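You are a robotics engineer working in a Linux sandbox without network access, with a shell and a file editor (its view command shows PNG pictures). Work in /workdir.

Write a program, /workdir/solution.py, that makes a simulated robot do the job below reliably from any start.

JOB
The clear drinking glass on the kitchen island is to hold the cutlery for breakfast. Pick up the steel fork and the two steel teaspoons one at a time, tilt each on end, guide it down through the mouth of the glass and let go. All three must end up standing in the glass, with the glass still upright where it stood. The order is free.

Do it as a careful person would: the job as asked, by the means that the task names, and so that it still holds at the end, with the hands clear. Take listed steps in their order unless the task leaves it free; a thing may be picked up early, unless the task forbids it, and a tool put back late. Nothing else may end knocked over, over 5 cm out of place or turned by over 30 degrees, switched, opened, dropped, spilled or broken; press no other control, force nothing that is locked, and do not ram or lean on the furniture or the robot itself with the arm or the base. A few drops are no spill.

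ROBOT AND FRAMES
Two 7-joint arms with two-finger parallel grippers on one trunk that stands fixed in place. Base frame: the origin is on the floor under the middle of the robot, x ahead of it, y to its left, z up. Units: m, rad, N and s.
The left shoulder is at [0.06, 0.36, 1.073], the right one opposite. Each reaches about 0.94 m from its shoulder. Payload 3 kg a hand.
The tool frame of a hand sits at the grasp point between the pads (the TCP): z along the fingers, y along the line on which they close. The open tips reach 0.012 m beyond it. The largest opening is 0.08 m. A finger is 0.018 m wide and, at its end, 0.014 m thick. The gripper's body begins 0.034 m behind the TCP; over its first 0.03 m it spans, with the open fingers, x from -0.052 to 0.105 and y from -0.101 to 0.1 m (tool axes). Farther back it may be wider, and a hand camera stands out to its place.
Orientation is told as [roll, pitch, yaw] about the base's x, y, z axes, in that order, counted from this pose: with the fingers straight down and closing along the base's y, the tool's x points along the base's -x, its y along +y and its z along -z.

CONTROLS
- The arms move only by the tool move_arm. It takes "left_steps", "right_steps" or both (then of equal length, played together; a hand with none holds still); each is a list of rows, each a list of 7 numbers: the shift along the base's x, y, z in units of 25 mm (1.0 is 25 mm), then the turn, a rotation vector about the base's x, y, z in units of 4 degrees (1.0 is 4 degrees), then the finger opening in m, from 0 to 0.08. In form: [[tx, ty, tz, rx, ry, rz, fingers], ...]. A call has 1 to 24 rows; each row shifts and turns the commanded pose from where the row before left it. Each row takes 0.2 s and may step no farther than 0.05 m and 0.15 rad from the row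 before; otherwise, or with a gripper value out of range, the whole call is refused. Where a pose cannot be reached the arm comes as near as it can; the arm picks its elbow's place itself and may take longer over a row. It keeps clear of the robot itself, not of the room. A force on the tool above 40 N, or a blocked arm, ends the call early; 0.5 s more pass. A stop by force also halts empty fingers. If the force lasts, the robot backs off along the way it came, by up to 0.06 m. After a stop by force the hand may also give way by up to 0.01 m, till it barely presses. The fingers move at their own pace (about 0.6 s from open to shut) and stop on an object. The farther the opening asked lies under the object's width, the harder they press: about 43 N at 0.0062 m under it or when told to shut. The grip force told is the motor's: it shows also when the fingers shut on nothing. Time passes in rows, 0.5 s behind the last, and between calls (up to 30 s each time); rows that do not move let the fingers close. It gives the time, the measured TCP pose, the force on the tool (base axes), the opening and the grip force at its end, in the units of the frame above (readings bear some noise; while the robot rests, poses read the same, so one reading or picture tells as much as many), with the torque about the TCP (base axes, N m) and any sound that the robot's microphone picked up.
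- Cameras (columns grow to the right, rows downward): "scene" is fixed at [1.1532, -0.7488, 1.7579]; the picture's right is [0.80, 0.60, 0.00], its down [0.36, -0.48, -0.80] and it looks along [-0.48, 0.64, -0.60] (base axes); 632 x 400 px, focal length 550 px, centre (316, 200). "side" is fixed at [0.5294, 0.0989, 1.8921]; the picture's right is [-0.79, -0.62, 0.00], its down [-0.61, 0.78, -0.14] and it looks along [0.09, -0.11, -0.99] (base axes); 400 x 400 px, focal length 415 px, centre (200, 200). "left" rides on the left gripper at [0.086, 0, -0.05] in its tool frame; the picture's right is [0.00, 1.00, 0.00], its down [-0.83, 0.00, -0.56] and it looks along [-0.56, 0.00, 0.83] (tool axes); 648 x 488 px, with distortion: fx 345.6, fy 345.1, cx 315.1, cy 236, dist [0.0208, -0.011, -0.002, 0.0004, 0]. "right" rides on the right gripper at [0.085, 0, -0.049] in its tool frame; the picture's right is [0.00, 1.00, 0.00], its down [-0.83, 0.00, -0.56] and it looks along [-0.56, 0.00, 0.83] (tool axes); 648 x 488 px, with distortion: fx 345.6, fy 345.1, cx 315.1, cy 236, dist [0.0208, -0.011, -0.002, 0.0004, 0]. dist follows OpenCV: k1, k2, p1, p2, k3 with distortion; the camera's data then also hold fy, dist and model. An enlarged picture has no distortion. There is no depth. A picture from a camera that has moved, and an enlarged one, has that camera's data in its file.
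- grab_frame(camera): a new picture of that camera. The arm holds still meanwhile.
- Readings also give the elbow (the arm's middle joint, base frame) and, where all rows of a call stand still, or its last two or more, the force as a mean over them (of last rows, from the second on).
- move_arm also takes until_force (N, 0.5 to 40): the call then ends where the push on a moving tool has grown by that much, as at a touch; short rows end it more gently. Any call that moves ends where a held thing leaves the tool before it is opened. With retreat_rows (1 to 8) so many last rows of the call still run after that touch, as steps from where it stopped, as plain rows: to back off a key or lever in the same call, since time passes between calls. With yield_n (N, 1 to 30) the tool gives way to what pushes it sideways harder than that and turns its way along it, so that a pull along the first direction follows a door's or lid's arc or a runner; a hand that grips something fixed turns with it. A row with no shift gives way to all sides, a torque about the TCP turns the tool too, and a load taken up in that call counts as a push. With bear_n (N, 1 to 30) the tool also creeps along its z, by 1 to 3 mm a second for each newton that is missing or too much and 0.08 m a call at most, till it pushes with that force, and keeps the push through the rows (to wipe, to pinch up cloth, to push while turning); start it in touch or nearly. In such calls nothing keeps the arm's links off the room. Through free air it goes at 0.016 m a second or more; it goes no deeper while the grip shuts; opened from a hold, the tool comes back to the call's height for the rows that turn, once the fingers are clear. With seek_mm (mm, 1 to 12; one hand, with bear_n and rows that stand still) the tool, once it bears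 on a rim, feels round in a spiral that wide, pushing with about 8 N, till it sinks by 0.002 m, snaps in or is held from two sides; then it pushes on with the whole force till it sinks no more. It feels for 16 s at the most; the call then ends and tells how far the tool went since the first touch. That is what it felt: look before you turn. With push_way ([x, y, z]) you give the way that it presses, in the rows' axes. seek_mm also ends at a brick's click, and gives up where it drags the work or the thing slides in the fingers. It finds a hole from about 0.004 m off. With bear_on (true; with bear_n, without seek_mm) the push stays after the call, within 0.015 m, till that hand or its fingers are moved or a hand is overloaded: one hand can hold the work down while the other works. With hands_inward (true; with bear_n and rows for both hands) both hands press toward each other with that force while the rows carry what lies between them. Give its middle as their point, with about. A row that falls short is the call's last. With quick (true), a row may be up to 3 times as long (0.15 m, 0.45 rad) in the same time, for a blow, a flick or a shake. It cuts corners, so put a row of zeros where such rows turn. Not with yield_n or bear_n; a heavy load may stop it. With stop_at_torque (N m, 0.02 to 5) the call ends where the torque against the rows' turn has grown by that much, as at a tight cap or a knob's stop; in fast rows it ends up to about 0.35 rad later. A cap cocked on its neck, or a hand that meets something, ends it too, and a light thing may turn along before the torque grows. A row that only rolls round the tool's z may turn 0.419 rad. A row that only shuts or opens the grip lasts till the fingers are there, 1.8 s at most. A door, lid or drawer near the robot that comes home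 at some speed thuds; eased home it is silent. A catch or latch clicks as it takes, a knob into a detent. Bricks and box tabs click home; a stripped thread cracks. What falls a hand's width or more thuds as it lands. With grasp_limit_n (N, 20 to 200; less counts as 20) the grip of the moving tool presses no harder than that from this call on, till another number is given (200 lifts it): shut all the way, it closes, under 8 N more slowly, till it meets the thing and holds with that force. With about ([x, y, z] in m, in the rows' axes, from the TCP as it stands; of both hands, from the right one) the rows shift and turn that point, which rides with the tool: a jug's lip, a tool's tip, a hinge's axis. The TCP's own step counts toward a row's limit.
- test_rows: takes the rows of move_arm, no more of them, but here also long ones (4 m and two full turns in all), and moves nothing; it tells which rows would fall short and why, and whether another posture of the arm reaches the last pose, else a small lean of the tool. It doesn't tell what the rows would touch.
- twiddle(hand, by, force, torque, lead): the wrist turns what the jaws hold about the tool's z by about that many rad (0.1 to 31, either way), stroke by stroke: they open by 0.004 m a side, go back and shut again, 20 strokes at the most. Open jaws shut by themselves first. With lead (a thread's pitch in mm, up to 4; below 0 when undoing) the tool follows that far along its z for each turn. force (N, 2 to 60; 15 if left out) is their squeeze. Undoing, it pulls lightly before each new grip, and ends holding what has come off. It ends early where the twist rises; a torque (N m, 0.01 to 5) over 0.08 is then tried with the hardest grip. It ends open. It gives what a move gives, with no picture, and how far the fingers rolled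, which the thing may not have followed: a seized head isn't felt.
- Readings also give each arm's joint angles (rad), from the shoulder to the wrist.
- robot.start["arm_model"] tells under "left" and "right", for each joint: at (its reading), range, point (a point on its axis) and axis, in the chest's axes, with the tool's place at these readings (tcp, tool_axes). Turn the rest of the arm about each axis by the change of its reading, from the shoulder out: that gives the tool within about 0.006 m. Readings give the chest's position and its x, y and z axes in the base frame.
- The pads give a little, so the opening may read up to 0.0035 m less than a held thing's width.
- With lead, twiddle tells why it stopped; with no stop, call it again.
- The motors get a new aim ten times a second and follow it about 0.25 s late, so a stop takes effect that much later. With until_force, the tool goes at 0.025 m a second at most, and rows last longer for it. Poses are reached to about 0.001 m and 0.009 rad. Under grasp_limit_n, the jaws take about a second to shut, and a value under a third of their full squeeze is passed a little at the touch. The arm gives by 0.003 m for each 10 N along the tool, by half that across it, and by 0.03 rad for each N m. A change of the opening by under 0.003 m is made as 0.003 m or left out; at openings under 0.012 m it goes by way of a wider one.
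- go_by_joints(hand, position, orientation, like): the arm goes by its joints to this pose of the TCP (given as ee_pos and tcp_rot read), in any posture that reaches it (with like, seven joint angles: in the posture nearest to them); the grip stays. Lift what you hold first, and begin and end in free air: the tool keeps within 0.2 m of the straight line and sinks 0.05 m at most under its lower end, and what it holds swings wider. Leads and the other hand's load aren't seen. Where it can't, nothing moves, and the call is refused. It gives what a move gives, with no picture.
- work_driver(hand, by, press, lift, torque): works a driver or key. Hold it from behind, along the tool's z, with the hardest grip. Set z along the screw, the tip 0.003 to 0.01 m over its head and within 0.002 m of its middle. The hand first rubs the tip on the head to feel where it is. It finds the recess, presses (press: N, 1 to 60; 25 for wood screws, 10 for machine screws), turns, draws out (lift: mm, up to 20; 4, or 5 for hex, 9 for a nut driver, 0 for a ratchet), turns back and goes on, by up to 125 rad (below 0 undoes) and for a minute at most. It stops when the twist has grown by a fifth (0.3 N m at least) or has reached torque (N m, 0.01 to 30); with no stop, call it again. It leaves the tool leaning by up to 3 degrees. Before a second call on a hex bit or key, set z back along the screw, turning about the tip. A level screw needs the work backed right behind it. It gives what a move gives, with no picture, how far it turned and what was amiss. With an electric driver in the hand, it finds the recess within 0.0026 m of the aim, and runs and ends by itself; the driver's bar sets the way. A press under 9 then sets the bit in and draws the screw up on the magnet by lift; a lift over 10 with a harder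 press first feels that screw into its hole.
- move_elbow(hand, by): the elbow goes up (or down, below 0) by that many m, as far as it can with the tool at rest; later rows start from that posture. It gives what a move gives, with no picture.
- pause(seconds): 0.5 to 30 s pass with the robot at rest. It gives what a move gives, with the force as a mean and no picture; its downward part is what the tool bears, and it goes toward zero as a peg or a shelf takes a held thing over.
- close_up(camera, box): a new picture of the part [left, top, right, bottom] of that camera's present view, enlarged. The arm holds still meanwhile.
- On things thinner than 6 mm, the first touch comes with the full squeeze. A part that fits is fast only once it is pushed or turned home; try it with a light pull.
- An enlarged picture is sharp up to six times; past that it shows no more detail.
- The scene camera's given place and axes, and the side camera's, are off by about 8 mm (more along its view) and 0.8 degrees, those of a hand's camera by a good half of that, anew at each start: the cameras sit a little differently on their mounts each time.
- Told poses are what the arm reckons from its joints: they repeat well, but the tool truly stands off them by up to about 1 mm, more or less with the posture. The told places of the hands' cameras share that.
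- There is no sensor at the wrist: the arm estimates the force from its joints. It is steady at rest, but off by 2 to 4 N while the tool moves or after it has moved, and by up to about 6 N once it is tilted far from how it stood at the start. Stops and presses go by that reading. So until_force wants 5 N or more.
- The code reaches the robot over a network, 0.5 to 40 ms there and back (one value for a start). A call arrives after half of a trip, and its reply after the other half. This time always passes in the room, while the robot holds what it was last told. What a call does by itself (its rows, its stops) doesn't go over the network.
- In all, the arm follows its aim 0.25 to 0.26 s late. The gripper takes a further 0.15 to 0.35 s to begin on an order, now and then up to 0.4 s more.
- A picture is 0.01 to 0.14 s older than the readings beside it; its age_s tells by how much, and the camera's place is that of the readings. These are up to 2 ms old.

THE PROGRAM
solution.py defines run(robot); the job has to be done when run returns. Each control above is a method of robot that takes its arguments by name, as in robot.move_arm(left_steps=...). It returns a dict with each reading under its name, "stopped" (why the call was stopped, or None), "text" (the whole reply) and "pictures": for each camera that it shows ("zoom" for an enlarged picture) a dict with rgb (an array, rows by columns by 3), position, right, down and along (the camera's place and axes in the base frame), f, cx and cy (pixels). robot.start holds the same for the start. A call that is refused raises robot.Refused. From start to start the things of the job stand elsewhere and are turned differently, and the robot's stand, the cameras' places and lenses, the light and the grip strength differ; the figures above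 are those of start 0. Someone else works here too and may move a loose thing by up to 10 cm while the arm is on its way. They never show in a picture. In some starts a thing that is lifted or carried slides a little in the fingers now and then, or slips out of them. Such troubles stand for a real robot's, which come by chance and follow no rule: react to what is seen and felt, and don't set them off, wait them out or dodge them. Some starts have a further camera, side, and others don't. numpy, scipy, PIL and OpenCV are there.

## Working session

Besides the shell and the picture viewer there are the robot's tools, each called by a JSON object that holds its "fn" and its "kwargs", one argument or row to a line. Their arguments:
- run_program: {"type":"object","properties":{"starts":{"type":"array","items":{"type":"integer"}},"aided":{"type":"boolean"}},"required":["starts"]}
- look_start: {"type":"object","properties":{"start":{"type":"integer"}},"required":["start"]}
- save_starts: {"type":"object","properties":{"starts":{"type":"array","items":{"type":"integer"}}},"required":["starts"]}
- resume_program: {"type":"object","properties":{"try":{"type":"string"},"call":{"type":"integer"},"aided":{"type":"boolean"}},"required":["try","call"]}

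Start 0 reads:
clock: 0.0
left_ee_pos: [0.4771, 0.23, 1.2423]
left_tcp_rot: [0.0, 0.0, 0.0]
left_force: [0.0, 0.0, 0.0]
left_moment: [0.0, 0.0, 0.0]
left_finger_gap: 0.0799
left_grip_force: 0.1
left_joint angles: [0.119, -0.384, 0.148, 2.028, 0.054, 1.494, 0.251]
left_elbow: [0.016, 0.3529, 1.3971]
right_ee_pos: [0.4851, -0.245, 1.265]
right_tcp_rot: [-0.002, 0.0, -0.002]
right_force: [0.0, 0.0, 0.0]
right_moment: [0.0, 0.0, 0.0]
right_finger_gap: 0.0799
right_grip_force: 0.1
right_joint angles: [0.091, -0.361, 0.138, 1.95, 0.047, 1.55, 0.22]
right_elbow: [0.024, -0.3522, 1.3969]
chest position: [0.0, 0.0001, 1.0731]
chest axes: [[1.0, -0.0002, 0.0], [0.0002, 1.0, 0.0], [0.0, 0.0, 1.0]]
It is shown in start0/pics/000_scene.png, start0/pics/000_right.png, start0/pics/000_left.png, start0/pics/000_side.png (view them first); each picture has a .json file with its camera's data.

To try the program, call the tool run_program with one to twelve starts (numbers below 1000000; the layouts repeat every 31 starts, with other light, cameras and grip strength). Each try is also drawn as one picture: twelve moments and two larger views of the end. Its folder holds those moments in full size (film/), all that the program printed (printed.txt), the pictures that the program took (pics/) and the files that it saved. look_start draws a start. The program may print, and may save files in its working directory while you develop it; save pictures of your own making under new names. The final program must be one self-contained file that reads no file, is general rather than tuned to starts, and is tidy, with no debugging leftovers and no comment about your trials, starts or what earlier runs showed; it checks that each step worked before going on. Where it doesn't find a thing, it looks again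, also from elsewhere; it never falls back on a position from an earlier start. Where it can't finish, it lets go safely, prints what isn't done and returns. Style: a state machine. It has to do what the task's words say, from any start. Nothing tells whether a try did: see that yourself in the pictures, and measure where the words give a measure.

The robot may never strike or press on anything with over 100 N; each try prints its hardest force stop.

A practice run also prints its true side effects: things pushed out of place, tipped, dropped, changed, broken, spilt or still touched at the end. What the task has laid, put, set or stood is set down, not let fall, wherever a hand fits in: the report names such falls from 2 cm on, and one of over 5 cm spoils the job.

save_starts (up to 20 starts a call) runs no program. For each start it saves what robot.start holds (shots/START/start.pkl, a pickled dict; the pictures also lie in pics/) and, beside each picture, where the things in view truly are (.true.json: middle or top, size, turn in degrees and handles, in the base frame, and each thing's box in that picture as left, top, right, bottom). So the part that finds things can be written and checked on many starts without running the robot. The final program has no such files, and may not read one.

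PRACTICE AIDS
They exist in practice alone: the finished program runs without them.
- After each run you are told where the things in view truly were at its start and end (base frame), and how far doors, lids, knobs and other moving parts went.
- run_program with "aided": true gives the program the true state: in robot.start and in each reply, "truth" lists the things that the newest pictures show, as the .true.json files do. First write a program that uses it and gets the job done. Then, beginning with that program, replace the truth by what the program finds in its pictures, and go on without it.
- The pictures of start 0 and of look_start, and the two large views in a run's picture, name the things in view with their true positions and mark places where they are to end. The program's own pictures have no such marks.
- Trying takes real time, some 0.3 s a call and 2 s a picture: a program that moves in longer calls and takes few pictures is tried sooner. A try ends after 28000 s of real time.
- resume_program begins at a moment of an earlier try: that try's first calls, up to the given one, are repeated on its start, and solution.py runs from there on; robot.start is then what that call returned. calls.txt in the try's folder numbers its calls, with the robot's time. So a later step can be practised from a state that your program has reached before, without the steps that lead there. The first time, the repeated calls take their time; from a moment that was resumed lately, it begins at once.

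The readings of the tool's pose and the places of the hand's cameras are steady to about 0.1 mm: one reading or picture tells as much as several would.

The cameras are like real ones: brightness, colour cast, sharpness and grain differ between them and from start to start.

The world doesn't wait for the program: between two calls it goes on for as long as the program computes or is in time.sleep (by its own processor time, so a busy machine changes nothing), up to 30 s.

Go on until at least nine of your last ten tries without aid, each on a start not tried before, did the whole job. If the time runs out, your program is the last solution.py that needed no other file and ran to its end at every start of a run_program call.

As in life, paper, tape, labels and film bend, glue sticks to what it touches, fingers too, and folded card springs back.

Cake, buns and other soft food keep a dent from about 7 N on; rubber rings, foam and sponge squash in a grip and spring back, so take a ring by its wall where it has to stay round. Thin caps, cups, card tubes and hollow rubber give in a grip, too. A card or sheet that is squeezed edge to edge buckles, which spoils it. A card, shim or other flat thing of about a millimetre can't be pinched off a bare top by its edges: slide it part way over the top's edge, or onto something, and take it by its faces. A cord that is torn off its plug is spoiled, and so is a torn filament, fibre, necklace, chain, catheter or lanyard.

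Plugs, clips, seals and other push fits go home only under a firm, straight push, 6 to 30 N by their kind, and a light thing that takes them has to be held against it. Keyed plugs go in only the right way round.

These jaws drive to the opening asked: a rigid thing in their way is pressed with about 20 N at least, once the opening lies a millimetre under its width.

```bash
cd /workdir; ls -laR . | head -50; cat start0/pics/*.json; python3 -c "import cv2,scipy,numpy,sys;print(cv2.__version__,scipy.__version__,numpy.__version__,sys.version)"; nproc; free -g
```

```text
.:
total 16
drwxr-xr-x  4 agent agent 4096 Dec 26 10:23 .
drwxr-xr-x 22 root  root  4096 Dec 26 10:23 ..
drwxr-xr-x  2 agent agent 4096 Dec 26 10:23 pics
drwxr-xr-x  3 agent agent 4096 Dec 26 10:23 start0

./pics:
total 8
drwxr-xr-x 2 agent agent 4096 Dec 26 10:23 .
drwxr-xr-x 4 agent agent 4096 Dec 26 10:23 ..

./start0:
total 12
drwxr-xr-x 3 agent agent 4096 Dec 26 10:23 .
drwxr-xr-x 4 agent agent 4096 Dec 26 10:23 ..
drwxr-xr-x 2 agent agent 4096 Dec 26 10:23 pics

./start0/pics:
total 1352
drwxr-xr-x 2 agent agent   4096 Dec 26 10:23 .
drwxr-xr-x 3 agent agent   4096 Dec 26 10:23 ..
-rw-r--r-- 1 agent agent    272 Jan  1  1970 000_left.json
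-rw-r--r-- 1 agent agent 372498 Jan  1  1970 000_left.png
-rw-r--r-- 1 agent agent    271 Jan  1  1970 000_right.json
-rw-r--r-- 1 agent agent 396439 Jan  1  1970 000_right.png
-rw-r--r-- 1 agent agent    198 Jan  1  1970 000_scene.json
-rw-r--r-- 1 agent agent 338186 Jan  1  1970 000_scene.png
-rw-r--r-- 1 agent agent    198 Jan  1  1970 000_side.json
-rw-r--r-- 1 agent agent 246052 Jan  1  1970 000_side.png
{"position": [0.3906, 0.2297, 1.2918], "right": [0.001, 1.0, 0.0001], "down": [0.8273, -0.0009, 0.5617], "along": [0.5617, -0.0005, -0.8273], "f": 345.6, "cx": 315.1, "cy": 236.0, "fy": 345.1, "dist": [0.0208, -0.011, -0.002, 0.0004, 0], "model": "radial", "age_s": 0.038}{"position": [0.3999, -0.2448, 1.3136], "right": [0.001, 1.0, -0.0015], "down": [0.8275, -0.0, 0.5616], "along": [0.5616, -0.0017, -0.8275], "f": 345.6, "cx": 315.1, "cy": 236.0, "fy": 345.1, "dist": [0.0208, -0.011, -0.002, 0.0004, 0], "model": "radial", "age_s": 0.038}{"position": [1.1532, -0.7488, 1.7579], "right": [0.8005, 0.5993, 0.0], "down": [0.3577, -0.4778, -0.8024], "along": [-0.4809, 0.6423, -0.5968], "f": 549.5, "cx": 316.0, "cy": 200.0, "age_s": 0.097}{"position": [0.5294, 0.0989, 1.8921], "right": [-0.7881, -0.6156, 0.0], "down": [-0.6091, 0.7799, -0.144], "along": [0.0886, -0.1135, -0.9896], "f": 415.2, "cx": 200.0, "cy": 200.0, "age_s": 0.076}4.12.0 1.16.1 2.3.5 3.13.15 (main, Aug  5 2026, 12:25:43) [GCC 15.3.0]
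2
               total        used        free      shared  buff/cache   available
Mem:               3           0           3           0           0           3
Swap:              0           0           0
```

View /workdir/start0/pics/000_scene.png

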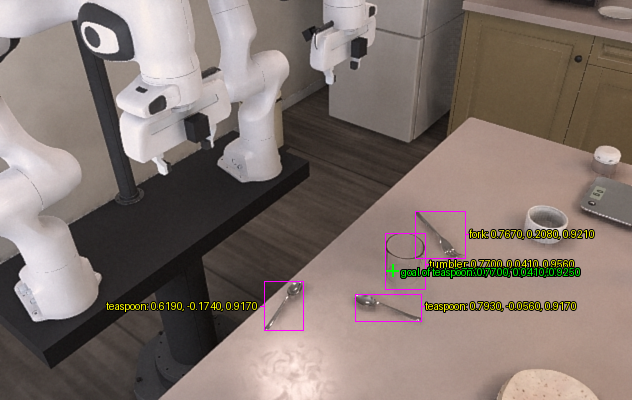

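View /workdir/start0/pics/000_right.png

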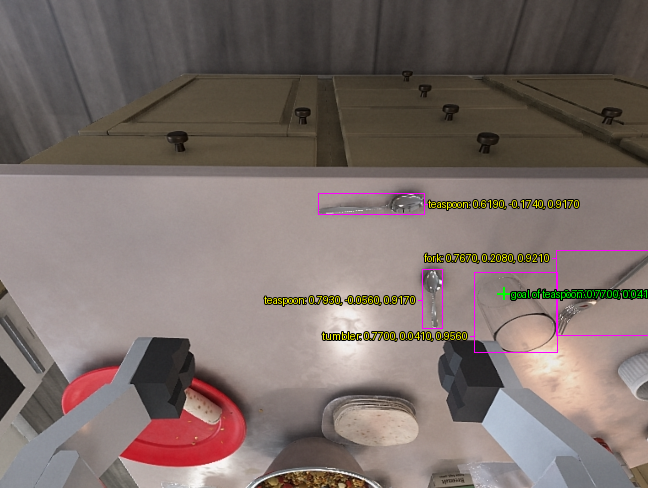

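View /workdir/start0/pics/000_left.png

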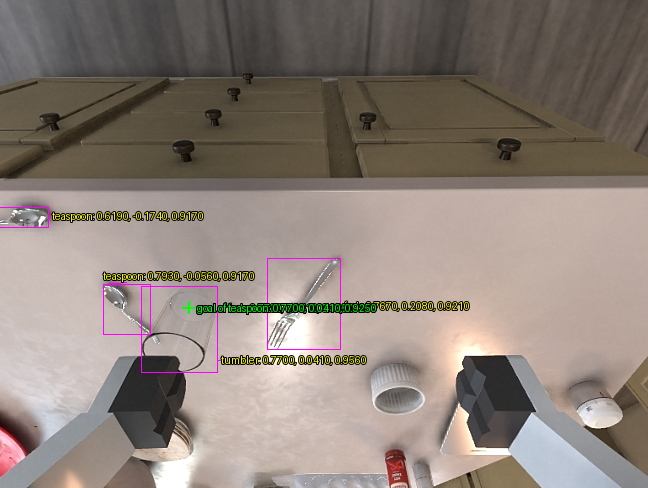

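View /workdir/start0/pics/000_side.png

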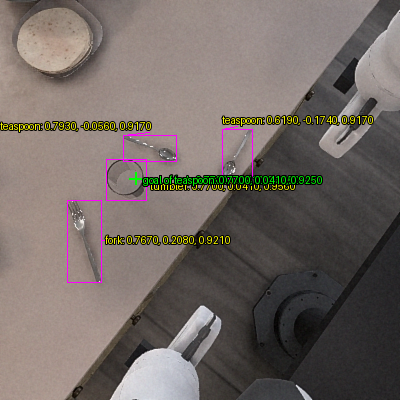

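{"fn": "save_starts", "kwargs": {
  "starts": [0,1,2,3,4,5,6,7,8,9,10,11,12,13,14,15,16,17,18,19]
}}

```text
shots/0: start.pkl, pics/000_scene.true.json, pics/000_right.true.json, pics/000_left.true.json, pics/000_side.true.json
shots/1: start.pkl, pics/000_scene.true.json, pics/000_right.true.json, pics/000_left.true.json, pics/000_side.true.json
shots/2: start.pkl, pics/000_scene.true.json, pics/000_right.true.json, pics/000_left.true.json, pics/000_side.true.json
shots/3: start.pkl, pics/000_scene.true.json, pics/000_right.true.json, pics/000_left.true.json, pics/000_side.true.json
shots/4: start.pkl, pics/000_scene.true.json, pics/000_right.true.json, pics/000_left.true.json, pics/000_side.true.json
shots/5: start.pkl, pics/000_scene.true.json, pics/000_right.true.json, pics/000_left.true.json, pics/000_side.true.json
shots/6: start.pkl, pics/000_scene.true.json, pics/000_right.true.json, pics/000_left.true.json, pics/000_side.true.json
shots/7: start.pkl, pics/000_scene.true.json, pics/000_right.true.json, pics/000_left.true.json, pics/000_side.true.json
shots/8: start.pkl, pics/000_scene.true.json, pics/000_right.true.json, pics/000_left.true.json, pics/000_side.true.json
shots/9: start.pkl, pics/000_scene.true.json, pics/000_right.true.json, pics/000_left.true.json, pics/000_side.true.json
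shots/10: start.pkl, pics/000_scene.true.json, pics/000_right.true.json, pics/000_left.true.json, pics/000_side.true.json
shots/11: start.pkl, pics/000_scene.true.json, pics/000_right.true.json, pics/000_left.true.json, pics/000_side.true.json
shots/12: start.pkl, pics/000_scene.true.json, pics/000_right.true.json, pics/000_left.true.json, pics/000_side.true.json
shots/13: start.pkl, pics/000_scene.true.json, pics/000_right.true.json, pics/000_left.true.json, pics/000_side.true.json
shots/14: start.pkl, pics/000_scene.true.json, pics/000_right.true.json, pics/000_left.true.json, pics/000_side.true.json
shots/15: start.pkl, pics/000_scene.true.json, pics/000_right.true.json, pics/000_left.true.json, pics/000_side.true.json
shots/16: start.pkl, pics/000_scene.true.json, pics/000_right.true.json, pics/000_left.true.json, pics/000_side.true.json
shots/17: start.pkl, pics/000_scene.true.json, pics/000_right.true.json, pics/000_left.true.json, pics/000_side.true.json
shots/18: start.pkl, pics/000_scene.true.json, pics/000_right.true.json, pics/000_left.true.json, pics/000_side.true.json
shots/19: start.pkl, pics/000_scene.true.json, pics/000_right.true.json, pics/000_left.true.json, pics/000_side.true.json
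```

```bash
cd /workdir; ls shots/0 shots/0/pics; cat shots/0/pics/000_scene.true.json; echo; cat shots/0/pics/000_right.true.json; python3 -c "
import pickle
d=pickle.load(open('shots/0/start.pkl','rb'))
for k,v in d.items():
    if k=='pictures':
        for c,p in v.items(): print(c,{a:(b.shape if a=='rgb' else b) for a,b in p.items()})
    else: print(k,':',v)
"
```

```text
shots/0:
pics
start.pkl

shots/0/pics:
000_left.json
000_left.png
000_left.true.json
000_right.json
000_right.png
000_right.true.json
000_scene.json
000_scene.png
000_scene.true.json
000_side.json
000_side.png
000_side.true.json
{"time_s": 0.0, "things": [{"name": "fork", "centre": [0.767, 0.208, 0.921], "size": [0.195, 0.025, 0.022], "yaw": -32.0, "tilt": 0, "foot_top_z": [0.91, 0.932], "handles": [[0.744, 0.222, 0.917]], "box": [415, 211, 465, 258]}, {"name": "tumbler", "centre": [0.77, 0.041, 0.956], "size": [0.08, 0.078, 0.092], "yaw": 151.0, "tilt": 0, "foot_top_z": [0.91, 1.002], "box": [385, 233, 425, 289]}, {"name": "teaspoon", "centre": [0.793, -0.056, 0.917], "size": [0.14, 0.029, 0.014], "yaw": -166.0, "tilt": 0, "foot_top_z": [0.91, 0.924], "handles": [[0.812, -0.051, 0.917]], "box": [355, 294, 421, 321]}, {"name": "teaspoon", "centre": [0.619, -0.174, 0.917], "size": [0.14, 0.029, 0.014], "yaw": 99.0, "tilt": 0, "foot_top_z": [0.91, 0.924], "handles": [[0.622, -0.193, 0.917]], "box": [264, 281, 303, 330]}]}
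{"time_s": 0.0, "things": [{"name": "fork", "centre": [0.767, 0.208, 0.921], "size": [0.195, 0.025, 0.022], "yaw": -32.0, "tilt": 0, "foot_top_z": [0.91, 0.932], "handles": [[0.744, 0.222, 0.917]], "box": [556, 250, 656, 335]}, {"name": "tumbler", "centre": [0.77, 0.041, 0.956], "size": [0.08, 0.078, 0.092], "yaw": 151.0, "tilt": 0, "foot_top_z": [0.91, 1.002], "box": [474, 272, 557, 352]}, {"name": "teaspoon", "centre": [0.793, -0.056, 0.917], "size": [0.14, 0.029, 0.014], "yaw": -166.0, "tilt": 0, "foot_top_z": [0.91, 0.924], "handles": [[0.812, -0.051, 0.917]], "box": [422, 269, 442, 328]}, {"name": "teaspoon", "centre": [0.619, -0.174, 0.917], "size": [0.14, 0.029, 0.014], "yaw": 99.0, "tilt": 0, "foot_top_z": [0.91, 0.924], "handles": [[0.622, -0.193, 0.917]], "box": [318, 193, 424, 214]}]}stopped : None
text : clock: 0.0
left_ee_pos: [0.4771, 0.23, 1.2423]
left_tcp_rot: [0.0, 0.0, 0.0]
left_force: [0.0, 0.0, 0.0]
left_moment: [0.0, 0.0, 0.0]
left_finger_gap: 0.0799
left_grip_force: 0.1
left_joint angles: [0.119, -0.384, 0.148, 2.028, 0.054, 1.494, 0.251]
left_elbow: [0.016, 0.3529, 1.3971]
right_ee_pos: [0.4851, -0.245, 1.265]
right_tcp_rot: [-0.002, 0.0, -0.002]
right_force: [0.0, 0.0, 0.0]
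right_moment: [0.0, 0.0, 0.0]
right_finger_gap: 0.0799
right_grip_force: 0.1
right_joint angles: [0.091, -0.361, 0.138, 1.95, 0.047, 1.55, 0.22]
right_elbow: [0.024, -0.3522, 1.3969]
chest position: [0.0, 0.0001, 1.0731]
chest axes: [[1.0, -0.0002, 0.0], [0.0002, 1.0, 0.0], [0.0, 0.0, 1.0]]
clock : 0.0
left_ee_pos : [0.4771, 0.23, 1.2423]
left_tcp_rot : [0.0, 0.0, 0.0]
left_force : [0.0, 0.0, 0.0]
left_moment : [0.0, 0.0, 0.0]
left_finger_gap : 0.0799
left_grip_force : 0.1
left_joint angles : [0.119, -0.384, 0.148, 2.028, 0.054, 1.494, 0.251]
left_elbow : [0.016, 0.3529, 1.3971]
right_ee_pos : [0.4851, -0.245, 1.265]
right_tcp_rot : [-0.002, 0.0, -0.002]
right_force : [0.0, 0.0, 0.0]
right_moment : [0.0, 0.0, 0.0]
right_finger_gap : 0.0799
right_grip_force : 0.1
right_joint angles : [0.091, -0.361, 0.138, 1.95, 0.047, 1.55, 0.22]
right_elbow : [0.024, -0.3522, 1.3969]
chest position : [0.0, 0.0001, 1.0731]
chest axes : [[1.0, -0.0002, 0.0], [0.0002, 1.0, 0.0], [0.0, 0.0, 1.0]]
scene {'position': array([ 1.1532, -0.7488,  1.7579]), 'right': array([0.8005, 0.5993, 0.    ]), 'down': array([ 0.3577, -0.4778, -0.8024]), 'along': array([-0.4809,  0.6423, -0.5968]), 'f': 549.5, 'cx': 316.0, 'cy': 200.0, 'age_s': 0.097, 'rgb': (400, 632, 3)}
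right {'position': array([ 0.3999, -0.2448,  1.3136]), 'right': array([ 0.001 ,  1.    , -0.0015]), 'down': array([ 0.8275, -0.    ,  0.5616]), 'along': array([ 0.5616, -0.0017, -0.8275]), 'f': 345.6, 'cx': 315.1, 'cy': 236.0, 'fy': 345.1, 'dist': array([ 0.0208, -0.011 , -0.002 ,  0.0004,  0.    ]), 'model': 'radial', 'age_s': 0.038, 'rgb': (488, 648, 3)}
left {'position': array([0.3906, 0.2297, 1.2918]), 'right': array([1.e-03, 1.e+00, 1.e-04]), 'down': array([ 0.8273, -0.0009,  0.5617]), 'along': array([ 5.617e-01, -5.000e-04, -8.273e-01]), 'f': 345.6, 'cx': 315.1, 'cy': 236.0, 'fy': 345.1, 'dist': array([ 0.0208, -0.011 , -0.002 ,  0.0004,  0.    ]), 'model': 'radial', 'age_s': 0.038, 'rgb': (488, 648, 3)}
side {'position': array([0.5294, 0.0989, 1.8921]), 'right': array([-0.7881, -0.6156,  0.    ]), 'down': array([-0.6091,  0.7799, -0.144 ]), 'along': array([ 0.0886, -0.1135, -0.9896]), 'f': 415.2, 'cx': 200.0, 'cy': 200.0, 'age_s': 0.076, 'rgb': (400, 400, 3)}
arm_model : {'left': {'at': [0.11833, -0.3845, 0.14783, 2.0279, 0.05498, 1.49418, 0.2508], 'range': [[-2.86234, 2.86234], [-1.72788, 1.72788], [-2.86234, 2.86234], [0.10472, 3.03687], [-2.86234, 2.86234], [-0.57596, 3.12414], [-3.64774, 2.07694]], 'point': [[0.06, 0.36, 0.0], [0.06, 0.36, 0.0], [-0.0577, 0.374, 0.2929], [0.016, 0.353, 0.3235], [0.3918, 0.2518, 0.3764], [0.3918, 0.2518, 0.3764], [0.4771, 0.23, 0.2694]], 'axis': [[0.0, 0.0, -1.0], [0.1181, 0.993, 0.0], [0.3724, -0.0443, -0.927], [0.2524, 0.9661, 0.0552], [-0.9658, 0.248, 0.0762], [0.2487, 0.9686, 0.0005], [-0.0004, -0.0004, 1.0]], 'slides': [False, False, False, False, False, False, False], 'tcp': [0.4771, 0.23, 0.1694], 'tool_axes': [[-1.0, 0.0005, -0.0004], [0.0005, 1.0, 0.0004], [0.0004, 0.0004, -1.0]]}, 'right': {'at': [0.09076, -0.36181, 0.13858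, 1.95023, 0.048, 1.55003, 0.22026], 'range': [[-2.86234, 2.86234], [-1.72788, 1.72788], [-2.86234, 2.86234], [0.10472, 3.03687], [-2.86234, 2.86234], [-0.57596, 3.12414], [-3.64774, 2.07694]], 'point': [[0.06, -0.36, 0.0], [0.06, -0.36, 0.0], [-0.0514, -0.3701, 0.2955], [0.0237, -0.3519, 0.3245], [0.3992, -0.2639, 0.3989], [0.3992, -0.2639, 0.3989], [0.4851, -0.2449, 0.2918]], 'axis': [[0.0, 0.0, 1.0], [-0.0907, 0.9959, 0.0], [-0.3524, -0.0321, 0.9353], [-0.2185, 0.9746, -0.0489], [0.9758, 0.2178, -0.0208], [-0.2178, 0.976, -0.001], [0.0001, -0.001, -1.0]], 'slides': [False, False, False, False, False, False, False], 'tcp': [0.4851, -0.245, 0.1918], 'tool_axes': [[-1.0, 0.0007, -0.0001], [0.0007, 1.0, -0.001], [0.0001, -0.001, -1.0]]}}
```

{"fn": "save_starts", "kwargs": {
  "starts": [20,21,22,23,24,25,26,27,28,29,30,31,32,33,34,35,36,37,38,39]
}}

```text
shots/20: start.pkl, pics/000_scene.true.json, pics/000_right.true.json, pics/000_left.true.json, pics/000_side.true.json
shots/21: start.pkl, pics/000_scene.true.json, pics/000_right.true.json, pics/000_left.true.json, pics/000_side.true.json
shots/22: start.pkl, pics/000_scene.true.json, pics/000_right.true.json, pics/000_left.true.json, pics/000_side.true.json
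shots/23: start.pkl, pics/000_scene.true.json, pics/000_right.true.json, pics/000_left.true.json, pics/000_side.true.json
shots/24: start.pkl, pics/000_scene.true.json, pics/000_right.true.json, pics/000_left.true.json, pics/000_side.true.json
shots/25: start.pkl, pics/000_scene.true.json, pics/000_right.true.json, pics/000_left.true.json, pics/000_side.true.json
shots/26: start.pkl, pics/000_scene.true.json, pics/000_right.true.json, pics/000_left.true.json, pics/000_side.true.json
shots/27: start.pkl, pics/000_scene.true.json, pics/000_right.true.json, pics/000_left.true.json, pics/000_side.true.json
shots/28: start.pkl, pics/000_scene.true.json, pics/000_right.true.json, pics/000_left.true.json, pics/000_side.true.json
shots/29: start.pkl, pics/000_scene.true.json, pics/000_right.true.json, pics/000_left.true.json, pics/000_side.true.json
shots/30: start.pkl, pics/000_scene.true.json, pics/000_right.true.json, pics/000_left.true.json, pics/000_side.true.json
shots/31: start.pkl, pics/000_scene.true.json, pics/000_right.true.json, pics/000_left.true.json, pics/000_side.true.json
shots/32: start.pkl, pics/000_scene.true.json, pics/000_right.true.json, pics/000_left.true.json, pics/000_side.true.json
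shots/33: start.pkl, pics/000_scene.true.json, pics/000_right.true.json, pics/000_left.true.json, pics/000_side.true.json
shots/34: start.pkl, pics/000_scene.true.json, pics/000_right.true.json, pics/000_left.true.json, pics/000_side.true.json
shots/35: start.pkl, pics/000_scene.true.json, pics/000_right.true.json, pics/000_left.true.json, pics/000_side.true.json
shots/36: start.pkl, pics/000_scene.true.json, pics/000_right.true.json, pics/000_left.true.json, pics/000_side.true.json
shots/37: start.pkl, pics/000_scene.true.json, pics/000_right.true.json, pics/000_left.true.json, pics/000_side.true.json
shots/38: start.pkl, pics/000_scene.true.json, pics/000_right.true.json, pics/000_left.true.json, pics/000_side.true.json
shots/39: start.pkl, pics/000_scene.true.json, pics/000_right.true.json, pics/000_left.true.json, pics/000_side.true.json
```

```bash
cd /workdir; cat > summ.py <<'E'
import pickle,json,glob,os
for s in range(40):
    d=pickle.load(open(f'shots/{s}/start.pkl','rb'))
    th={}
    for f in glob.glob(f'shots/{s}/pics/*.true.json'):
        for t in json.load(open(f))['things']:
            th[(t['name'],tuple(t['centre']))]=t
    print(s,list(d['pictures']),d['left_ee_pos'],d['right_ee_pos'],d['left_tcp_rot'],d['right_tcp_rot'],d['chest position'])
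    for k,t in sorted(th.items()): print('    ',t['name'],t['centre'],t['size'],t['yaw'],t['tilt'],t['foot_top_z'])
E
python3 summ.py
```

```text
0 ['scene', 'right', 'left', 'side'] [0.4771, 0.23, 1.2423] [0.4851, -0.245, 1.265] [0.0, 0.0, 0.0] [-0.002, 0.0, -0.002] [0.0, 0.0001, 1.0731]
     fork [0.767, 0.208, 0.921] [0.195, 0.025, 0.022] -32.0 0 [0.91, 0.932]
     teaspoon [0.619, -0.174, 0.917] [0.14, 0.029, 0.014] 99.0 0 [0.91, 0.924]
     teaspoon [0.793, -0.056, 0.917] [0.14, 0.029, 0.014] -166.0 0 [0.91, 0.924]
     tumbler [0.77, 0.041, 0.956] [0.08, 0.078, 0.092] 151.0 0 [0.91, 1.002]
1 ['scene', 'right', 'left', 'side'] [0.523, 0.2641, 1.257] [0.6041, -0.3095, 1.3008] [0.0, 0.0, -0.002] [0.0, -0.002, 0.0] [0.0, -0.0, 1.0729]
     fork [0.66, 0.225, 0.921] [0.195, 0.025, 0.022] 68.0 0 [0.91, 0.932]
     teaspoon [0.628, -0.216, 0.917] [0.14, 0.029, 0.014] 14.0 0 [0.91, 0.924]
     teaspoon [0.698, -0.055, 0.917] [0.14, 0.029, 0.014] -161.0 0 [0.91, 0.924]
     tumbler [0.9, -0.035, 0.956] [0.08, 0.078, 0.092] -106.0 0 [0.91, 1.002]
2 ['scene', 'right', 'left', 'side'] [0.4614, 0.1497, 1.3212] [0.5299, -0.3185, 1.229] [0.0, 0.0, 0.0] [0.0, 0.0, 0.002] [-0.0, 0.0, 1.0732]
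     fork [0.725, 0.055, 0.921] [0.195, 0.025, 0.022] 24.0 0 [0.91, 0.932]
     teaspoon [0.707, -0.103, 0.917] [0.14, 0.029, 0.014] -17.0 0 [0.91, 0.924]
     teaspoon [0.812, -0.299, 0.917] [0.14, 0.029, 0.014] 70.0 0 [0.91, 0.924]
     tumbler [0.877, -0.115, 0.956] [0.08, 0.078, 0.092] 105.0 0 [0.91, 1.002]
3 ['scene', 'right', 'left', 'side'] [0.5622, 0.3182, 1.2559] [0.5952, -0.2446, 1.2578] [0.0, 0.0, 0.0] [-0.002, 0.0, 0.002] [-0.0, -0.0, 1.073]
     fork [0.776, 0.209, 0.921] [0.195, 0.025, 0.022] 25.0 0 [0.91, 0.932]
     teaspoon [0.639, -0.145, 0.917] [0.14, 0.029, 0.014] -161.0 0 [0.91, 0.924]
     teaspoon [0.687, -0.004, 0.917] [0.14, 0.029, 0.014] -82.0 0 [0.91, 0.924]
     tumbler [0.869, 0.038, 0.956] [0.08, 0.078, 0.092] -176.0 0 [0.91, 1.002]
4 ['scene', 'right', 'left', 'side'] [0.4737, 0.1074, 1.3171] [0.5504, -0.375, 1.2353] [-0.002, 0.002, 0.0] [0.0, -0.002, -0.002] [0.0002, 0.0, 1.073]
     fork [0.75, 0.185, 0.921] [0.195, 0.025, 0.022] -41.0 0 [0.91, 0.932]
     teaspoon [0.647, -0.119, 0.917] [0.14, 0.029, 0.014] -52.0 0 [0.91, 0.924]
     teaspoon [0.697, -0.251, 0.917] [0.14, 0.029, 0.014] 14.0 0 [0.91, 0.924]
     tumbler [0.837, -0.146, 0.956] [0.08, 0.078, 0.092] 136.0 0 [0.91, 1.002]
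5 ['scene', 'right', 'left', 'side'] [0.6455, 0.1849, 1.227] [0.5262, -0.3308, 1.3001] [0.0, -0.001, 0.0] [0.0, 0.0, 0.0] [0.0001, -0.0001, 1.073]
     fork [0.688, 0.137, 0.921] [0.195, 0.025, 0.022] -40.0 0 [0.91, 0.932]
     teaspoon [0.584, -0.172, 0.917] [0.14, 0.029, 0.014] 119.0 0 [0.91, 0.924]
     teaspoon [0.699, -0.232, 0.917] [0.14, 0.029, 0.014] 116.0 0 [0.91, 0.924]
     tumbler [0.85, -0.088, 0.956] [0.08, 0.078, 0.092] 134.0 0 [0.91, 1.002]
6 ['scene', 'right', 'left', 'side'] [0.5105, 0.1723, 1.3038] [0.4932, -0.2756, 1.3139] [0.0, 0.0, 0.0] [0.0, 0.0, 0.0] [0.0001, -0.0001, 1.0732]
     fork [0.67, -0.013, 0.921] [0.195, 0.025, 0.022] 177.0 0 [0.91, 0.932]
     teaspoon [0.571, -0.215, 0.917] [0.14, 0.029, 0.014] -54.0 0 [0.91, 0.924]
     teaspoon [0.721, -0.198, 0.917] [0.14, 0.029, 0.014] -153.0 0 [0.91, 0.924]
     tumbler [0.87, 0.088, 0.956] [0.08, 0.078, 0.092] -38.0 0 [0.91, 1.002]
7 ['scene', 'right', 'left', 'side'] [0.5971, 0.2891, 1.2833] [0.4854, -0.2486, 1.2379] [0.0, 0.0, 0.0] [0.0, 0.0, 0.0] [0.0001, -0.0001, 1.0732]
     fork [0.694, 0.226, 0.921] [0.195, 0.025, 0.022] -114.0 0 [0.91, 0.932]
     teaspoon [0.654, -0.154, 0.917] [0.14, 0.029, 0.014] -88.0 0 [0.91, 0.924]
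     teaspoon [0.732, -0.152, 0.917] [0.14, 0.029, 0.014] 65.0 0 [0.91, 0.924]
     tumbler [0.962, 0.144, 0.956] [0.08, 0.078, 0.092] 56.0 0 [0.91, 1.002]
8 ['scene', 'right', 'left', 'side'] [0.466, 0.1339, 1.2794] [0.5637, -0.3391, 1.2146] [-0.002, 0.004, 0.002] [0.0, 0.0, 0.0] [0.0, -0.0001, 1.0729]
     fork [0.79, 0.139, 0.921] [0.195, 0.025, 0.022] -105.0 0 [0.91, 0.932]
     teaspoon [0.652, -0.185, 0.917] [0.14, 0.029, 0.014] -154.0 0 [0.91, 0.924]
     teaspoon [0.802, -0.288, 0.917] [0.14, 0.029, 0.014] 147.0 0 [0.91, 0.924]
     tumbler [0.953, -0.182, 0.956] [0.08, 0.078, 0.092] 98.0 0 [0.91, 1.002]
9 ['scene', 'right', 'left', 'side'] [0.5553, 0.0691, 1.2497] [0.5668, -0.3647, 1.2651] [0.002, 0.002, 0.0] [0.0, 0.0, -0.002] [-0.0001, -0.0001, 1.0731]
     fork [0.639, 0.053, 0.921] [0.195, 0.025, 0.022] -99.0 0 [0.91, 0.932]
     teaspoon [0.629, -0.244, 0.917] [0.14, 0.029, 0.014] -169.0 0 [0.91, 0.924]
     teaspoon [0.73, -0.346, 0.917] [0.14, 0.029, 0.014] 138.0 0 [0.91, 0.924]
     tumbler [0.897, 0.036, 0.956] [0.08, 0.078, 0.092] 41.0 0 [0.91, 1.002]
10 ['scene', 'right', 'left', 'side'] [0.5435, 0.2732, 1.2596] [0.4596, -0.2375, 1.3124] [0.0, 0.0, 0.0] [0.0, 0.0, 0.0] [-0.0001, -0.0001, 1.0729]
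     fork [0.738, 0.101, 0.921] [0.195, 0.025, 0.022] 13.0 0 [0.91, 0.932]
     teaspoon [0.749, -0.048, 0.917] [0.14, 0.029, 0.014] -112.0 0 [0.91, 0.924]
     teaspoon [0.78, -0.204, 0.917] [0.14, 0.029, 0.014] 98.0 0 [0.91, 0.924]
     tumbler [0.972, 0.199, 0.956] [0.08, 0.078, 0.092] 2.0 0 [0.91, 1.002]
11 ['scene', 'right', 'left', 'side'] [0.5556, 0.1667, 1.3137] [0.4997, -0.2116, 1.2811] [0.0, 0.002, 0.0] [0.0, 0.0, 0.0] [0.0, -0.0002, 1.073]
     fork [0.798, 0.227, 0.921] [0.195, 0.025, 0.022] -39.0 0 [0.91, 0.932]
     teaspoon [0.71, -0.148, 0.917] [0.14, 0.029, 0.014] 67.0 0 [0.91, 0.924]
     teaspoon [0.836, -0.201, 0.917] [0.14, 0.029, 0.014] -121.0 0 [0.91, 0.924]
     tumbler [0.738, 0.008, 0.956] [0.08, 0.078, 0.092] -72.0 0 [0.91, 1.002]
12 ['scene', 'right', 'left', 'side'] [0.5774, 0.2879, 1.2284] [0.5882, -0.2882, 1.2544] [0.0, 0.0, 0.0] [0.0, 0.0, -0.002] [0.0001, 0.0001, 1.0729]
     fork [0.781, 0.24, 0.921] [0.195, 0.025, 0.022] 170.0 0 [0.91, 0.932]
     teaspoon [0.595, -0.15, 0.917] [0.14, 0.029, 0.014] -90.0 0 [0.91, 0.924]
     teaspoon [0.726, -0.171, 0.917] [0.14, 0.029, 0.014] -7.0 0 [0.91, 0.924]
     tumbler [0.754, 0.05, 0.956] [0.08, 0.078, 0.092] 112.0 0 [0.91, 1.002]
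13 ['scene', 'right', 'left', 'side'] [0.5109, 0.1788, 1.3132] [0.4892, -0.2279, 1.2803] [0.0, -0.002, -0.002] [0.0, 0.0, 0.0] [-0.0001, 0.0, 1.0731]
     fork [0.698, 0.156, 0.921] [0.195, 0.025, 0.022] 22.0 0 [0.91, 0.932]
     teaspoon [0.606, -0.152, 0.917] [0.14, 0.029, 0.014] 84.0 0 [0.91, 0.924]
     teaspoon [0.826, -0.205, 0.917] [0.14, 0.029, 0.014] 116.0 0 [0.91, 0.924]
     tumbler [0.928, 0.11, 0.956] [0.08, 0.078, 0.092] -124.0 0 [0.91, 1.002]
14 ['scene', 'right', 'left', 'side'] [0.597, 0.1722, 1.2303] [0.5947, -0.2232, 1.232] [0.002, 0.002, 0.0] [0.0, 0.0, -0.002] [-0.0002, -0.0, 1.0731]
     fork [0.718, 0.206, 0.921] [0.195, 0.025, 0.022] -97.0 0 [0.91, 0.932]
     teaspoon [0.699, -0.132, 0.917] [0.14, 0.029, 0.014] 112.0 0 [0.91, 0.924]
     teaspoon [0.857, -0.24, 0.917] [0.14, 0.029, 0.014] 112.0 0 [0.91, 0.924]
     tumbler [0.691, 0.026, 0.956] [0.08, 0.078, 0.092] -125.0 0 [0.91, 1.002]
15 ['scene', 'right', 'left', 'side'] [0.6116, 0.187, 1.2207] [0.43, -0.2855, 1.2773] [0.0, 0.0, -0.002] [0.0, 0.0, 0.0] [-0.0, -0.0, 1.0731]
     fork [0.676, 0.112, 0.921] [0.195, 0.025, 0.022] 21.0 0 [0.91, 0.932]
     teaspoon [0.636, -0.083, 0.917] [0.14, 0.029, 0.014] 46.0 0 [0.91, 0.924]
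     teaspoon [0.751, -0.261, 0.917] [0.14, 0.029, 0.014] 45.0 0 [0.91, 0.924]
     tumbler [0.9, -0.185, 0.956] [0.08, 0.078, 0.092] 175.0 0 [0.91, 1.002]
16 ['scene', 'right', 'left', 'side'] [0.5003, 0.2154, 1.2633] [0.5463, -0.2846, 1.2387] [0.0, 0.0, 0.0] [0.0, 0.001, 0.0] [-0.0, 0.0, 1.073]
     fork [0.669, 0.157, 0.921] [0.195, 0.025, 0.022] -6.0 0 [0.91, 0.932]
     teaspoon [0.623, -0.272, 0.917] [0.14, 0.029, 0.014] 98.0 0 [0.91, 0.924]
     teaspoon [0.733, -0.149, 0.917] [0.14, 0.029, 0.014] 21.0 0 [0.91, 0.924]
     tumbler [0.758, 0.043, 0.956] [0.08, 0.078, 0.092] -68.0 0 [0.91, 1.002]
17 ['scene', 'right', 'left', 'side'] [0.6117, 0.2373, 1.2271] [0.519, -0.2947, 1.3026] [-0.003, 0.0, 0.0] [-0.002, -0.004, 0.0] [-0.0002, -0.0, 1.0729]
     fork [0.666, 0.037, 0.921] [0.195, 0.025, 0.022] 88.0 0 [0.91, 0.932]
     teaspoon [0.585, -0.067, 0.917] [0.14, 0.029, 0.014] -84.0 0 [0.91, 0.924]
     teaspoon [0.703, -0.146, 0.917] [0.14, 0.029, 0.014] 61.0 0 [0.91, 0.924]
     tumbler [0.827, -0.171, 0.956] [0.08, 0.078, 0.092] -148.0 0 [0.91, 1.002]
18 ['scene', 'right', 'left', 'side'] [0.5911, 0.2058, 1.2548] [0.4612, -0.2582, 1.2272] [0.0, 0.0, 0.0] [0.0, 0.0, 0.0] [-0.0002, 0.0001, 1.073]
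     fork [0.662, 0.108, 0.921] [0.195, 0.025, 0.022] -16.0 0 [0.91, 0.932]
     teaspoon [0.633, -0.192, 0.917] [0.14, 0.029, 0.014] -62.0 0 [0.91, 0.924]
     teaspoon [0.772, -0.219, 0.917] [0.14, 0.029, 0.014] -56.0 0 [0.91, 0.924]
     tumbler [0.903, -0.057, 0.956] [0.08, 0.078, 0.092] 28.0 0 [0.91, 1.002]
19 ['scene', 'right', 'left', 'side'] [0.6114, 0.2073, 1.2838] [0.5219, -0.2549, 1.2128] [0.0, 0.0, 0.0] [0.0, 0.0, -0.002] [0.0001, 0.0, 1.073]
     fork [0.83, 0.147, 0.921] [0.195, 0.025, 0.022] -136.0 0 [0.91, 0.932]
     teaspoon [0.665, -0.194, 0.917] [0.14, 0.029, 0.014] -100.0 0 [0.91, 0.924]
     teaspoon [0.804, -0.059, 0.917] [0.14, 0.029, 0.014] -158.0 0 [0.91, 0.924]
     tumbler [0.693, 0.069, 0.956] [0.08, 0.078, 0.092] 82.0 0 [0.91, 1.002]
20 ['scene', 'right', 'left', 'side'] [0.4758, 0.0929, 1.3218] [0.5663, -0.4093, 1.2312] [-0.002, 0.0, -0.002] [0.0, 0.0, 0.0] [-0.0, -0.0001, 1.073]
     fork [0.749, 0.066, 0.921] [0.195, 0.025, 0.022] -71.0 0 [0.91, 0.932]
     teaspoon [0.691, -0.321, 0.917] [0.14, 0.029, 0.014] 71.0 0 [0.91, 0.924]
     teaspoon [0.809, -0.206, 0.917] [0.14, 0.029, 0.014] -134.0 0 [0.91, 0.924]
     tumbler [0.621, -0.01, 0.956] [0.08, 0.078, 0.092] -63.0 0 [0.91, 1.002]
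21 ['scene', 'right', 'left', 'side'] [0.4708, 0.1166, 1.319] [0.5178, -0.3503, 1.238] [0.0, 0.0, 0.0] [0.0, 0.0, 0.0] [-0.0001, 0.0001, 1.0733]
     fork [0.805, 0.149, 0.921] [0.195, 0.025, 0.022] -132.0 0 [0.91, 0.932]
     teaspoon [0.64, -0.287, 0.917] [0.14, 0.029, 0.014] 27.0 0 [0.91, 0.924]
     teaspoon [0.762, -0.139, 0.917] [0.14, 0.029, 0.014] -87.0 0 [0.91, 0.924]
     tumbler [0.852, -0.126, 0.956] [0.08, 0.078, 0.092] 174.0 0 [0.91, 1.002]
22 ['scene', 'right', 'left', 'side'] [0.5969, 0.1291, 1.2744] [0.5255, -0.3376, 1.3066] [-0.001, 0.002, -0.005] [0.0, 0.0, 0.0] [-0.0001, 0.0, 1.0728]
     fork [0.829, 0.109, 0.921] [0.195, 0.025, 0.022] 166.0 0 [0.91, 0.932]
     teaspoon [0.707, -0.181, 0.917] [0.14, 0.029, 0.014] -60.0 0 [0.91, 0.924]
     teaspoon [0.801, -0.173, 0.917] [0.14, 0.029, 0.014] -96.0 0 [0.91, 0.924]
     tumbler [0.953, -0.168, 0.956] [0.08, 0.078, 0.092] -102.0 0 [0.91, 1.002]
23 ['scene', 'right', 'left', 'side'] [0.5376, 0.121, 1.2496] [0.5936, -0.3609, 1.2605] [0.0, 0.0, 0.0] [0.0, -0.004, 0.002] [0.0002, 0.0, 1.073]
     fork [0.787, 0.161, 0.921] [0.195, 0.025, 0.022] -120.0 0 [0.91, 0.932]
     teaspoon [0.765, -0.317, 0.917] [0.14, 0.029, 0.014] 162.0 0 [0.91, 0.924]
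     teaspoon [0.819, -0.164, 0.917] [0.14, 0.029, 0.014] -100.0 0 [0.91, 0.924]
     tumbler [0.949, -0.112, 0.956] [0.08, 0.078, 0.092] 68.0 0 [0.91, 1.002]
24 ['scene', 'right', 'left', 'side'] [0.4779, 0.1949, 1.3172] [0.6078, -0.3457, 1.2346] [0.0, 0.0, -0.002] [0.0, 0.0, 0.0] [-0.0001, 0.0002, 1.073]
     fork [0.744, 0.181, 0.921] [0.195, 0.025, 0.022] 40.0 0 [0.91, 0.932]
     teaspoon [0.615, -0.118, 0.917] [0.14, 0.029, 0.014] -88.0 0 [0.91, 0.924]
     teaspoon [0.733, -0.194, 0.917] [0.14, 0.029, 0.014] -159.0 0 [0.91, 0.924]
     tumbler [0.943, -0.142, 0.956] [0.08, 0.078, 0.092] 44.0 0 [0.91, 1.002]
25 ['scene', 'right', 'left', 'side'] [0.6108, 0.2905, 1.3033] [0.5007, -0.2422, 1.2791] [0.0, -0.002, -0.002] [0.0, 0.0, 0.0] [0.0001, 0.0, 1.073]
     fork [0.743, 0.149, 0.921] [0.195, 0.025, 0.022] -168.0 0 [0.91, 0.932]
     teaspoon [0.653, -0.041, 0.917] [0.14, 0.029, 0.014] -76.0 0 [0.91, 0.924]
     teaspoon [0.687, -0.166, 0.917] [0.14, 0.029, 0.014] 5.0 0 [0.91, 0.924]
     tumbler [0.85, 0.036, 0.956] [0.08, 0.078, 0.092] 136.0 0 [0.91, 1.002]
26 ['scene', 'right', 'left', 'side'] [0.4916, 0.1783, 1.2763] [0.5832, -0.2954, 1.2988] [0.0, 0.0, 0.0] [0.0, 0.0, 0.0] [0.0, 0.0, 1.0729]
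     fork [0.715, 0.13, 0.921] [0.195, 0.025, 0.022] -74.0 0 [0.91, 0.932]
     teaspoon [0.581, -0.286, 0.917] [0.14, 0.029, 0.014] -145.0 0 [0.91, 0.924]
     teaspoon [0.735, -0.325, 0.917] [0.14, 0.029, 0.014] -6.0 0 [0.91, 0.924]
     tumbler [0.85, 0.1, 0.956] [0.08, 0.078, 0.092] 25.0 0 [0.91, 1.002]
27 ['scene', 'right', 'left', 'side'] [0.4756, 0.0995, 1.295] [0.4191, -0.324, 1.2432] [-0.002, 0.0, 0.003] [0.002, 0.002, 0.0] [-0.0002, 0.0, 1.073]
     fork [0.782, 0.047, 0.921] [0.195, 0.025, 0.022] -1.0 0 [0.91, 0.932]
     teaspoon [0.631, -0.191, 0.917] [0.14, 0.029, 0.014] -83.0 0 [0.91, 0.924]
     teaspoon [0.735, -0.341, 0.917] [0.14, 0.029, 0.014] 4.0 0 [0.91, 0.924]
     tumbler [0.899, -0.242, 0.956] [0.08, 0.078, 0.092] -96.0 0 [0.91, 1.002]
28 ['scene', 'right', 'left', 'side'] [0.5176, 0.1742, 1.2444] [0.4957, -0.212, 1.237] [0.0, 0.0, 0.0] [0.0, 0.0, 0.0] [-0.0, -0.0, 1.0731]
     fork [0.596, 0.234, 0.921] [0.195, 0.025, 0.022] -137.0 0 [0.91, 0.932]
     teaspoon [0.568, -0.108, 0.917] [0.14, 0.029, 0.014] 114.0 0 [0.91, 0.924]
     teaspoon [0.668, -0.208, 0.917] [0.14, 0.029, 0.014] 76.0 0 [0.91, 0.924]
     tumbler [0.861, -0.056, 0.956] [0.08, 0.078, 0.092] 156.0 0 [0.91, 1.002]
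29 ['scene', 'right', 'left', 'side'] [0.5235, 0.0812, 1.2484] [0.4749, -0.3153, 1.2684] [0.0, 0.0, -0.002] [0.0, 0.0, 0.0] [-0.0, -0.0, 1.0729]
     fork [0.754, 0.108, 0.921] [0.195, 0.025, 0.022] 164.0 0 [0.91, 0.932]
     teaspoon [0.674, -0.247, 0.917] [0.14, 0.029, 0.014] 166.0 0 [0.91, 0.924]
     teaspoon [0.703, -0.119, 0.917] [0.14, 0.029, 0.014] -38.0 0 [0.91, 0.924]
     tumbler [0.941, -0.212, 0.956] [0.08, 0.078, 0.092] -83.0 0 [0.91, 1.002]
30 ['scene', 'right', 'left', 'side'] [0.602, 0.2832, 1.2865] [0.4694, -0.1216, 1.3083] [0.0, 0.0, 0.0] [0.002, 0.002, 0.002] [-0.0001, -0.0, 1.073]
     fork [0.745, 0.243, 0.921] [0.195, 0.025, 0.022] 13.0 0 [0.91, 0.932]
     teaspoon [0.612, -0.15, 0.917] [0.14, 0.029, 0.014] -90.0 0 [0.91, 0.924]
     teaspoon [0.724, -0.034, 0.917] [0.14, 0.029, 0.014] -118.0 0 [0.91, 0.924]
     tumbler [0.866, 0.154, 0.956] [0.08, 0.078, 0.092] 175.0 0 [0.91, 1.002]
31 ['scene', 'right', 'left', 'side'] [0.5646, 0.2038, 1.2834] [0.5996, -0.2269, 1.2623] [0.0, 0.0, 0.0] [0.002, 0.0, -0.002] [0.0, 0.0001, 1.0728]
     fork [0.767, 0.208, 0.921] [0.195, 0.025, 0.022] -32.0 0 [0.91, 0.932]
     teaspoon [0.619, -0.174, 0.917] [0.14, 0.029, 0.014] 99.0 0 [0.91, 0.924]
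     teaspoon [0.793, -0.056, 0.917] [0.14, 0.029, 0.014] -166.0 0 [0.91, 0.924]
     tumbler [0.77, 0.041, 0.956] [0.08, 0.078, 0.092] 151.0 0 [0.91, 1.002]
32 ['scene', 'right', 'left', 'side'] [0.6577, 0.2239, 1.227] [0.5255, -0.2834, 1.2198] [0.0, 0.0, 0.0] [0.0, 0.0, 0.0] [0.0, 0.0, 1.073]
     fork [0.66, 0.225, 0.921] [0.195, 0.025, 0.022] 68.0 0 [0.91, 0.932]
     teaspoon [0.628, -0.216, 0.917] [0.14, 0.029, 0.014] 14.0 0 [0.91, 0.924]
     teaspoon [0.698, -0.055, 0.917] [0.14, 0.029, 0.014] -161.0 0 [0.91, 0.924]
     tumbler [0.9, -0.035, 0.956] [0.08, 0.078, 0.092] -106.0 0 [0.91, 1.002]
33 ['scene', 'right', 'left', 'side'] [0.4771, 0.0888, 1.2848] [0.5734, -0.33, 1.2273] [0.0, 0.0, 0.0] [-0.002, 0.0, 0.002] [0.0002, -0.0, 1.073]
     fork [0.725, 0.055, 0.921] [0.195, 0.025, 0.022] 24.0 0 [0.91, 0.932]
     teaspoon [0.707, -0.103, 0.917] [0.14, 0.029, 0.014] -17.0 0 [0.91, 0.924]
     teaspoon [0.812, -0.299, 0.917] [0.14, 0.029, 0.014] 70.0 0 [0.91, 0.924]
     tumbler [0.877, -0.115, 0.956] [0.08, 0.078, 0.092] 105.0 0 [0.91, 1.002]
34 ['scene', 'right', 'left', 'side'] [0.5079, 0.1971, 1.2431] [0.5946, -0.3003, 1.215] [0.0, 0.0, 0.0] [-0.002, 0.0, 0.0] [0.0, -0.0001, 1.073]
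     fork [0.776, 0.209, 0.921] [0.195, 0.025, 0.022] 25.0 0 [0.91, 0.932]
     teaspoon [0.639, -0.145, 0.917] [0.14, 0.029, 0.014] -161.0 0 [0.91, 0.924]
     teaspoon [0.687, -0.004, 0.917] [0.14, 0.029, 0.014] -82.0 0 [0.91, 0.924]
     tumbler [0.869, 0.038, 0.956] [0.08, 0.078, 0.092] -176.0 0 [0.91, 1.002]
35 ['scene', 'right', 'left', 'side'] [0.5977, 0.2116, 1.2873] [0.5498, -0.2673, 1.2512] [0.0, 0.0, 0.0] [0.0, 0.0, -0.002] [-0.0001, 0.0001, 1.0729]
     fork [0.75, 0.185, 0.921] [0.195, 0.025, 0.022] -41.0 0 [0.91, 0.932]
     teaspoon [0.647, -0.119, 0.917] [0.14, 0.029, 0.014] -52.0 0 [0.91, 0.924]
     teaspoon [0.697, -0.251, 0.917] [0.14, 0.029, 0.014] 14.0 0 [0.91, 0.924]
     tumbler [0.837, -0.146, 0.956] [0.08, 0.078, 0.092] 136.0 0 [0.91, 1.002]
36 ['scene', 'right', 'left', 'side'] [0.5894, 0.2309, 1.2296] [0.4498, -0.2521, 1.2633] [0.0, 0.0, -0.002] [0.0, 0.0, 0.0] [0.0001, 0.0001, 1.073]
     fork [0.688, 0.137, 0.921] [0.195, 0.025, 0.022] -40.0 0 [0.91, 0.932]
     teaspoon [0.584, -0.172, 0.917] [0.14, 0.029, 0.014] 119.0 0 [0.91, 0.924]
     teaspoon [0.699, -0.232, 0.917] [0.14, 0.029, 0.014] 116.0 0 [0.91, 0.924]
     tumbler [0.85, -0.088, 0.956] [0.08, 0.078, 0.092] 134.0 0 [0.91, 1.002]
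37 ['scene', 'right', 'left', 'side'] [0.5086, 0.1016, 1.2616] [0.6058, -0.3356, 1.3003] [0.0, 0.0, 0.0] [-0.002, 0.0, -0.002] [-0.0003, -0.0002, 1.073]
     fork [0.67, -0.013, 0.921] [0.195, 0.025, 0.022] 177.0 0 [0.91, 0.932]
     teaspoon [0.571, -0.215, 0.917] [0.14, 0.029, 0.014] -54.0 0 [0.91, 0.924]
     teaspoon [0.721, -0.198, 0.917] [0.14, 0.029, 0.014] -153.0 0 [0.91, 0.924]
     tumbler [0.87, 0.088, 0.956] [0.08, 0.078, 0.092] -38.0 0 [0.91, 1.002]
38 ['scene', 'right', 'left', 'side'] [0.4632, 0.2568, 1.3092] [0.6264, -0.2392, 1.2543] [0.0, -0.002, -0.002] [0.0, 0.0, 0.0] [-0.0001, -0.0001, 1.0731]
     fork [0.694, 0.226, 0.921] [0.195, 0.025, 0.022] -114.0 0 [0.91, 0.932]
     teaspoon [0.654, -0.154, 0.917] [0.14, 0.029, 0.014] -88.0 0 [0.91, 0.924]
     teaspoon [0.732, -0.152, 0.917] [0.14, 0.029, 0.014] 65.0 0 [0.91, 0.924]
     tumbler [0.962, 0.144, 0.956] [0.08, 0.078, 0.092] 56.0 0 [0.91, 1.002]
39 ['scene', 'right', 'left', 'side'] [0.5768, 0.1674, 1.2204] [0.5931, -0.3233, 1.295] [0.0, -0.002, -0.001] [0.0, 0.0, 0.0] [0.0002, 0.0001, 1.073]
     fork [0.79, 0.139, 0.921] [0.195, 0.025, 0.022] -105.0 0 [0.91, 0.932]
     teaspoon [0.652, -0.185, 0.917] [0.14, 0.029, 0.014] -154.0 0 [0.91, 0.924]
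     teaspoon [0.802, -0.288, 0.917] [0.14, 0.029, 0.014] 147.0 0 [0.91, 0.924]
     tumbler [0.953, -0.182, 0.956] [0.08, 0.078, 0.092] 98.0 0 [0.91, 1.002]
```

```bash
cd /workdir; mkdir -p v; cat > mont.py <<'E'
import pickle,sys,cv2,numpy as np
cam=sys.argv[1]; ss=[int(x) for x in sys.argv[3:]]
ims=[]
for s in ss:
    d=pickle.load(open(f'shots/{s}/start.pkl','rb'))
    im=d['pictures'][cam]['rgb'][:,:,::-1].copy()
    cv2.putText(im,str(s),(5,25),0,0.9,(0,255,255),2)
    ims.append(im)
n=3 if cam!='side' else 4
while len(ims)%n: ims.append(np.zeros_like(ims[0]))
cv2.imwrite(sys.argv[2],np.vstack([np.hstack(ims[i:i+n]) for i in range(0,len(ims),n)]))
E
python3 mont.py scene v/m1.png 1 2 3 4 5 6 7 8 9 10 11 12; python3 mont.py right v/m2.png 1 2 3 4 5 6 7 8 9;  python3 mont.py side v/m3.png 1 2 3 4 5 6 7 8 9 10 11 12
```

```text
(no output)
```

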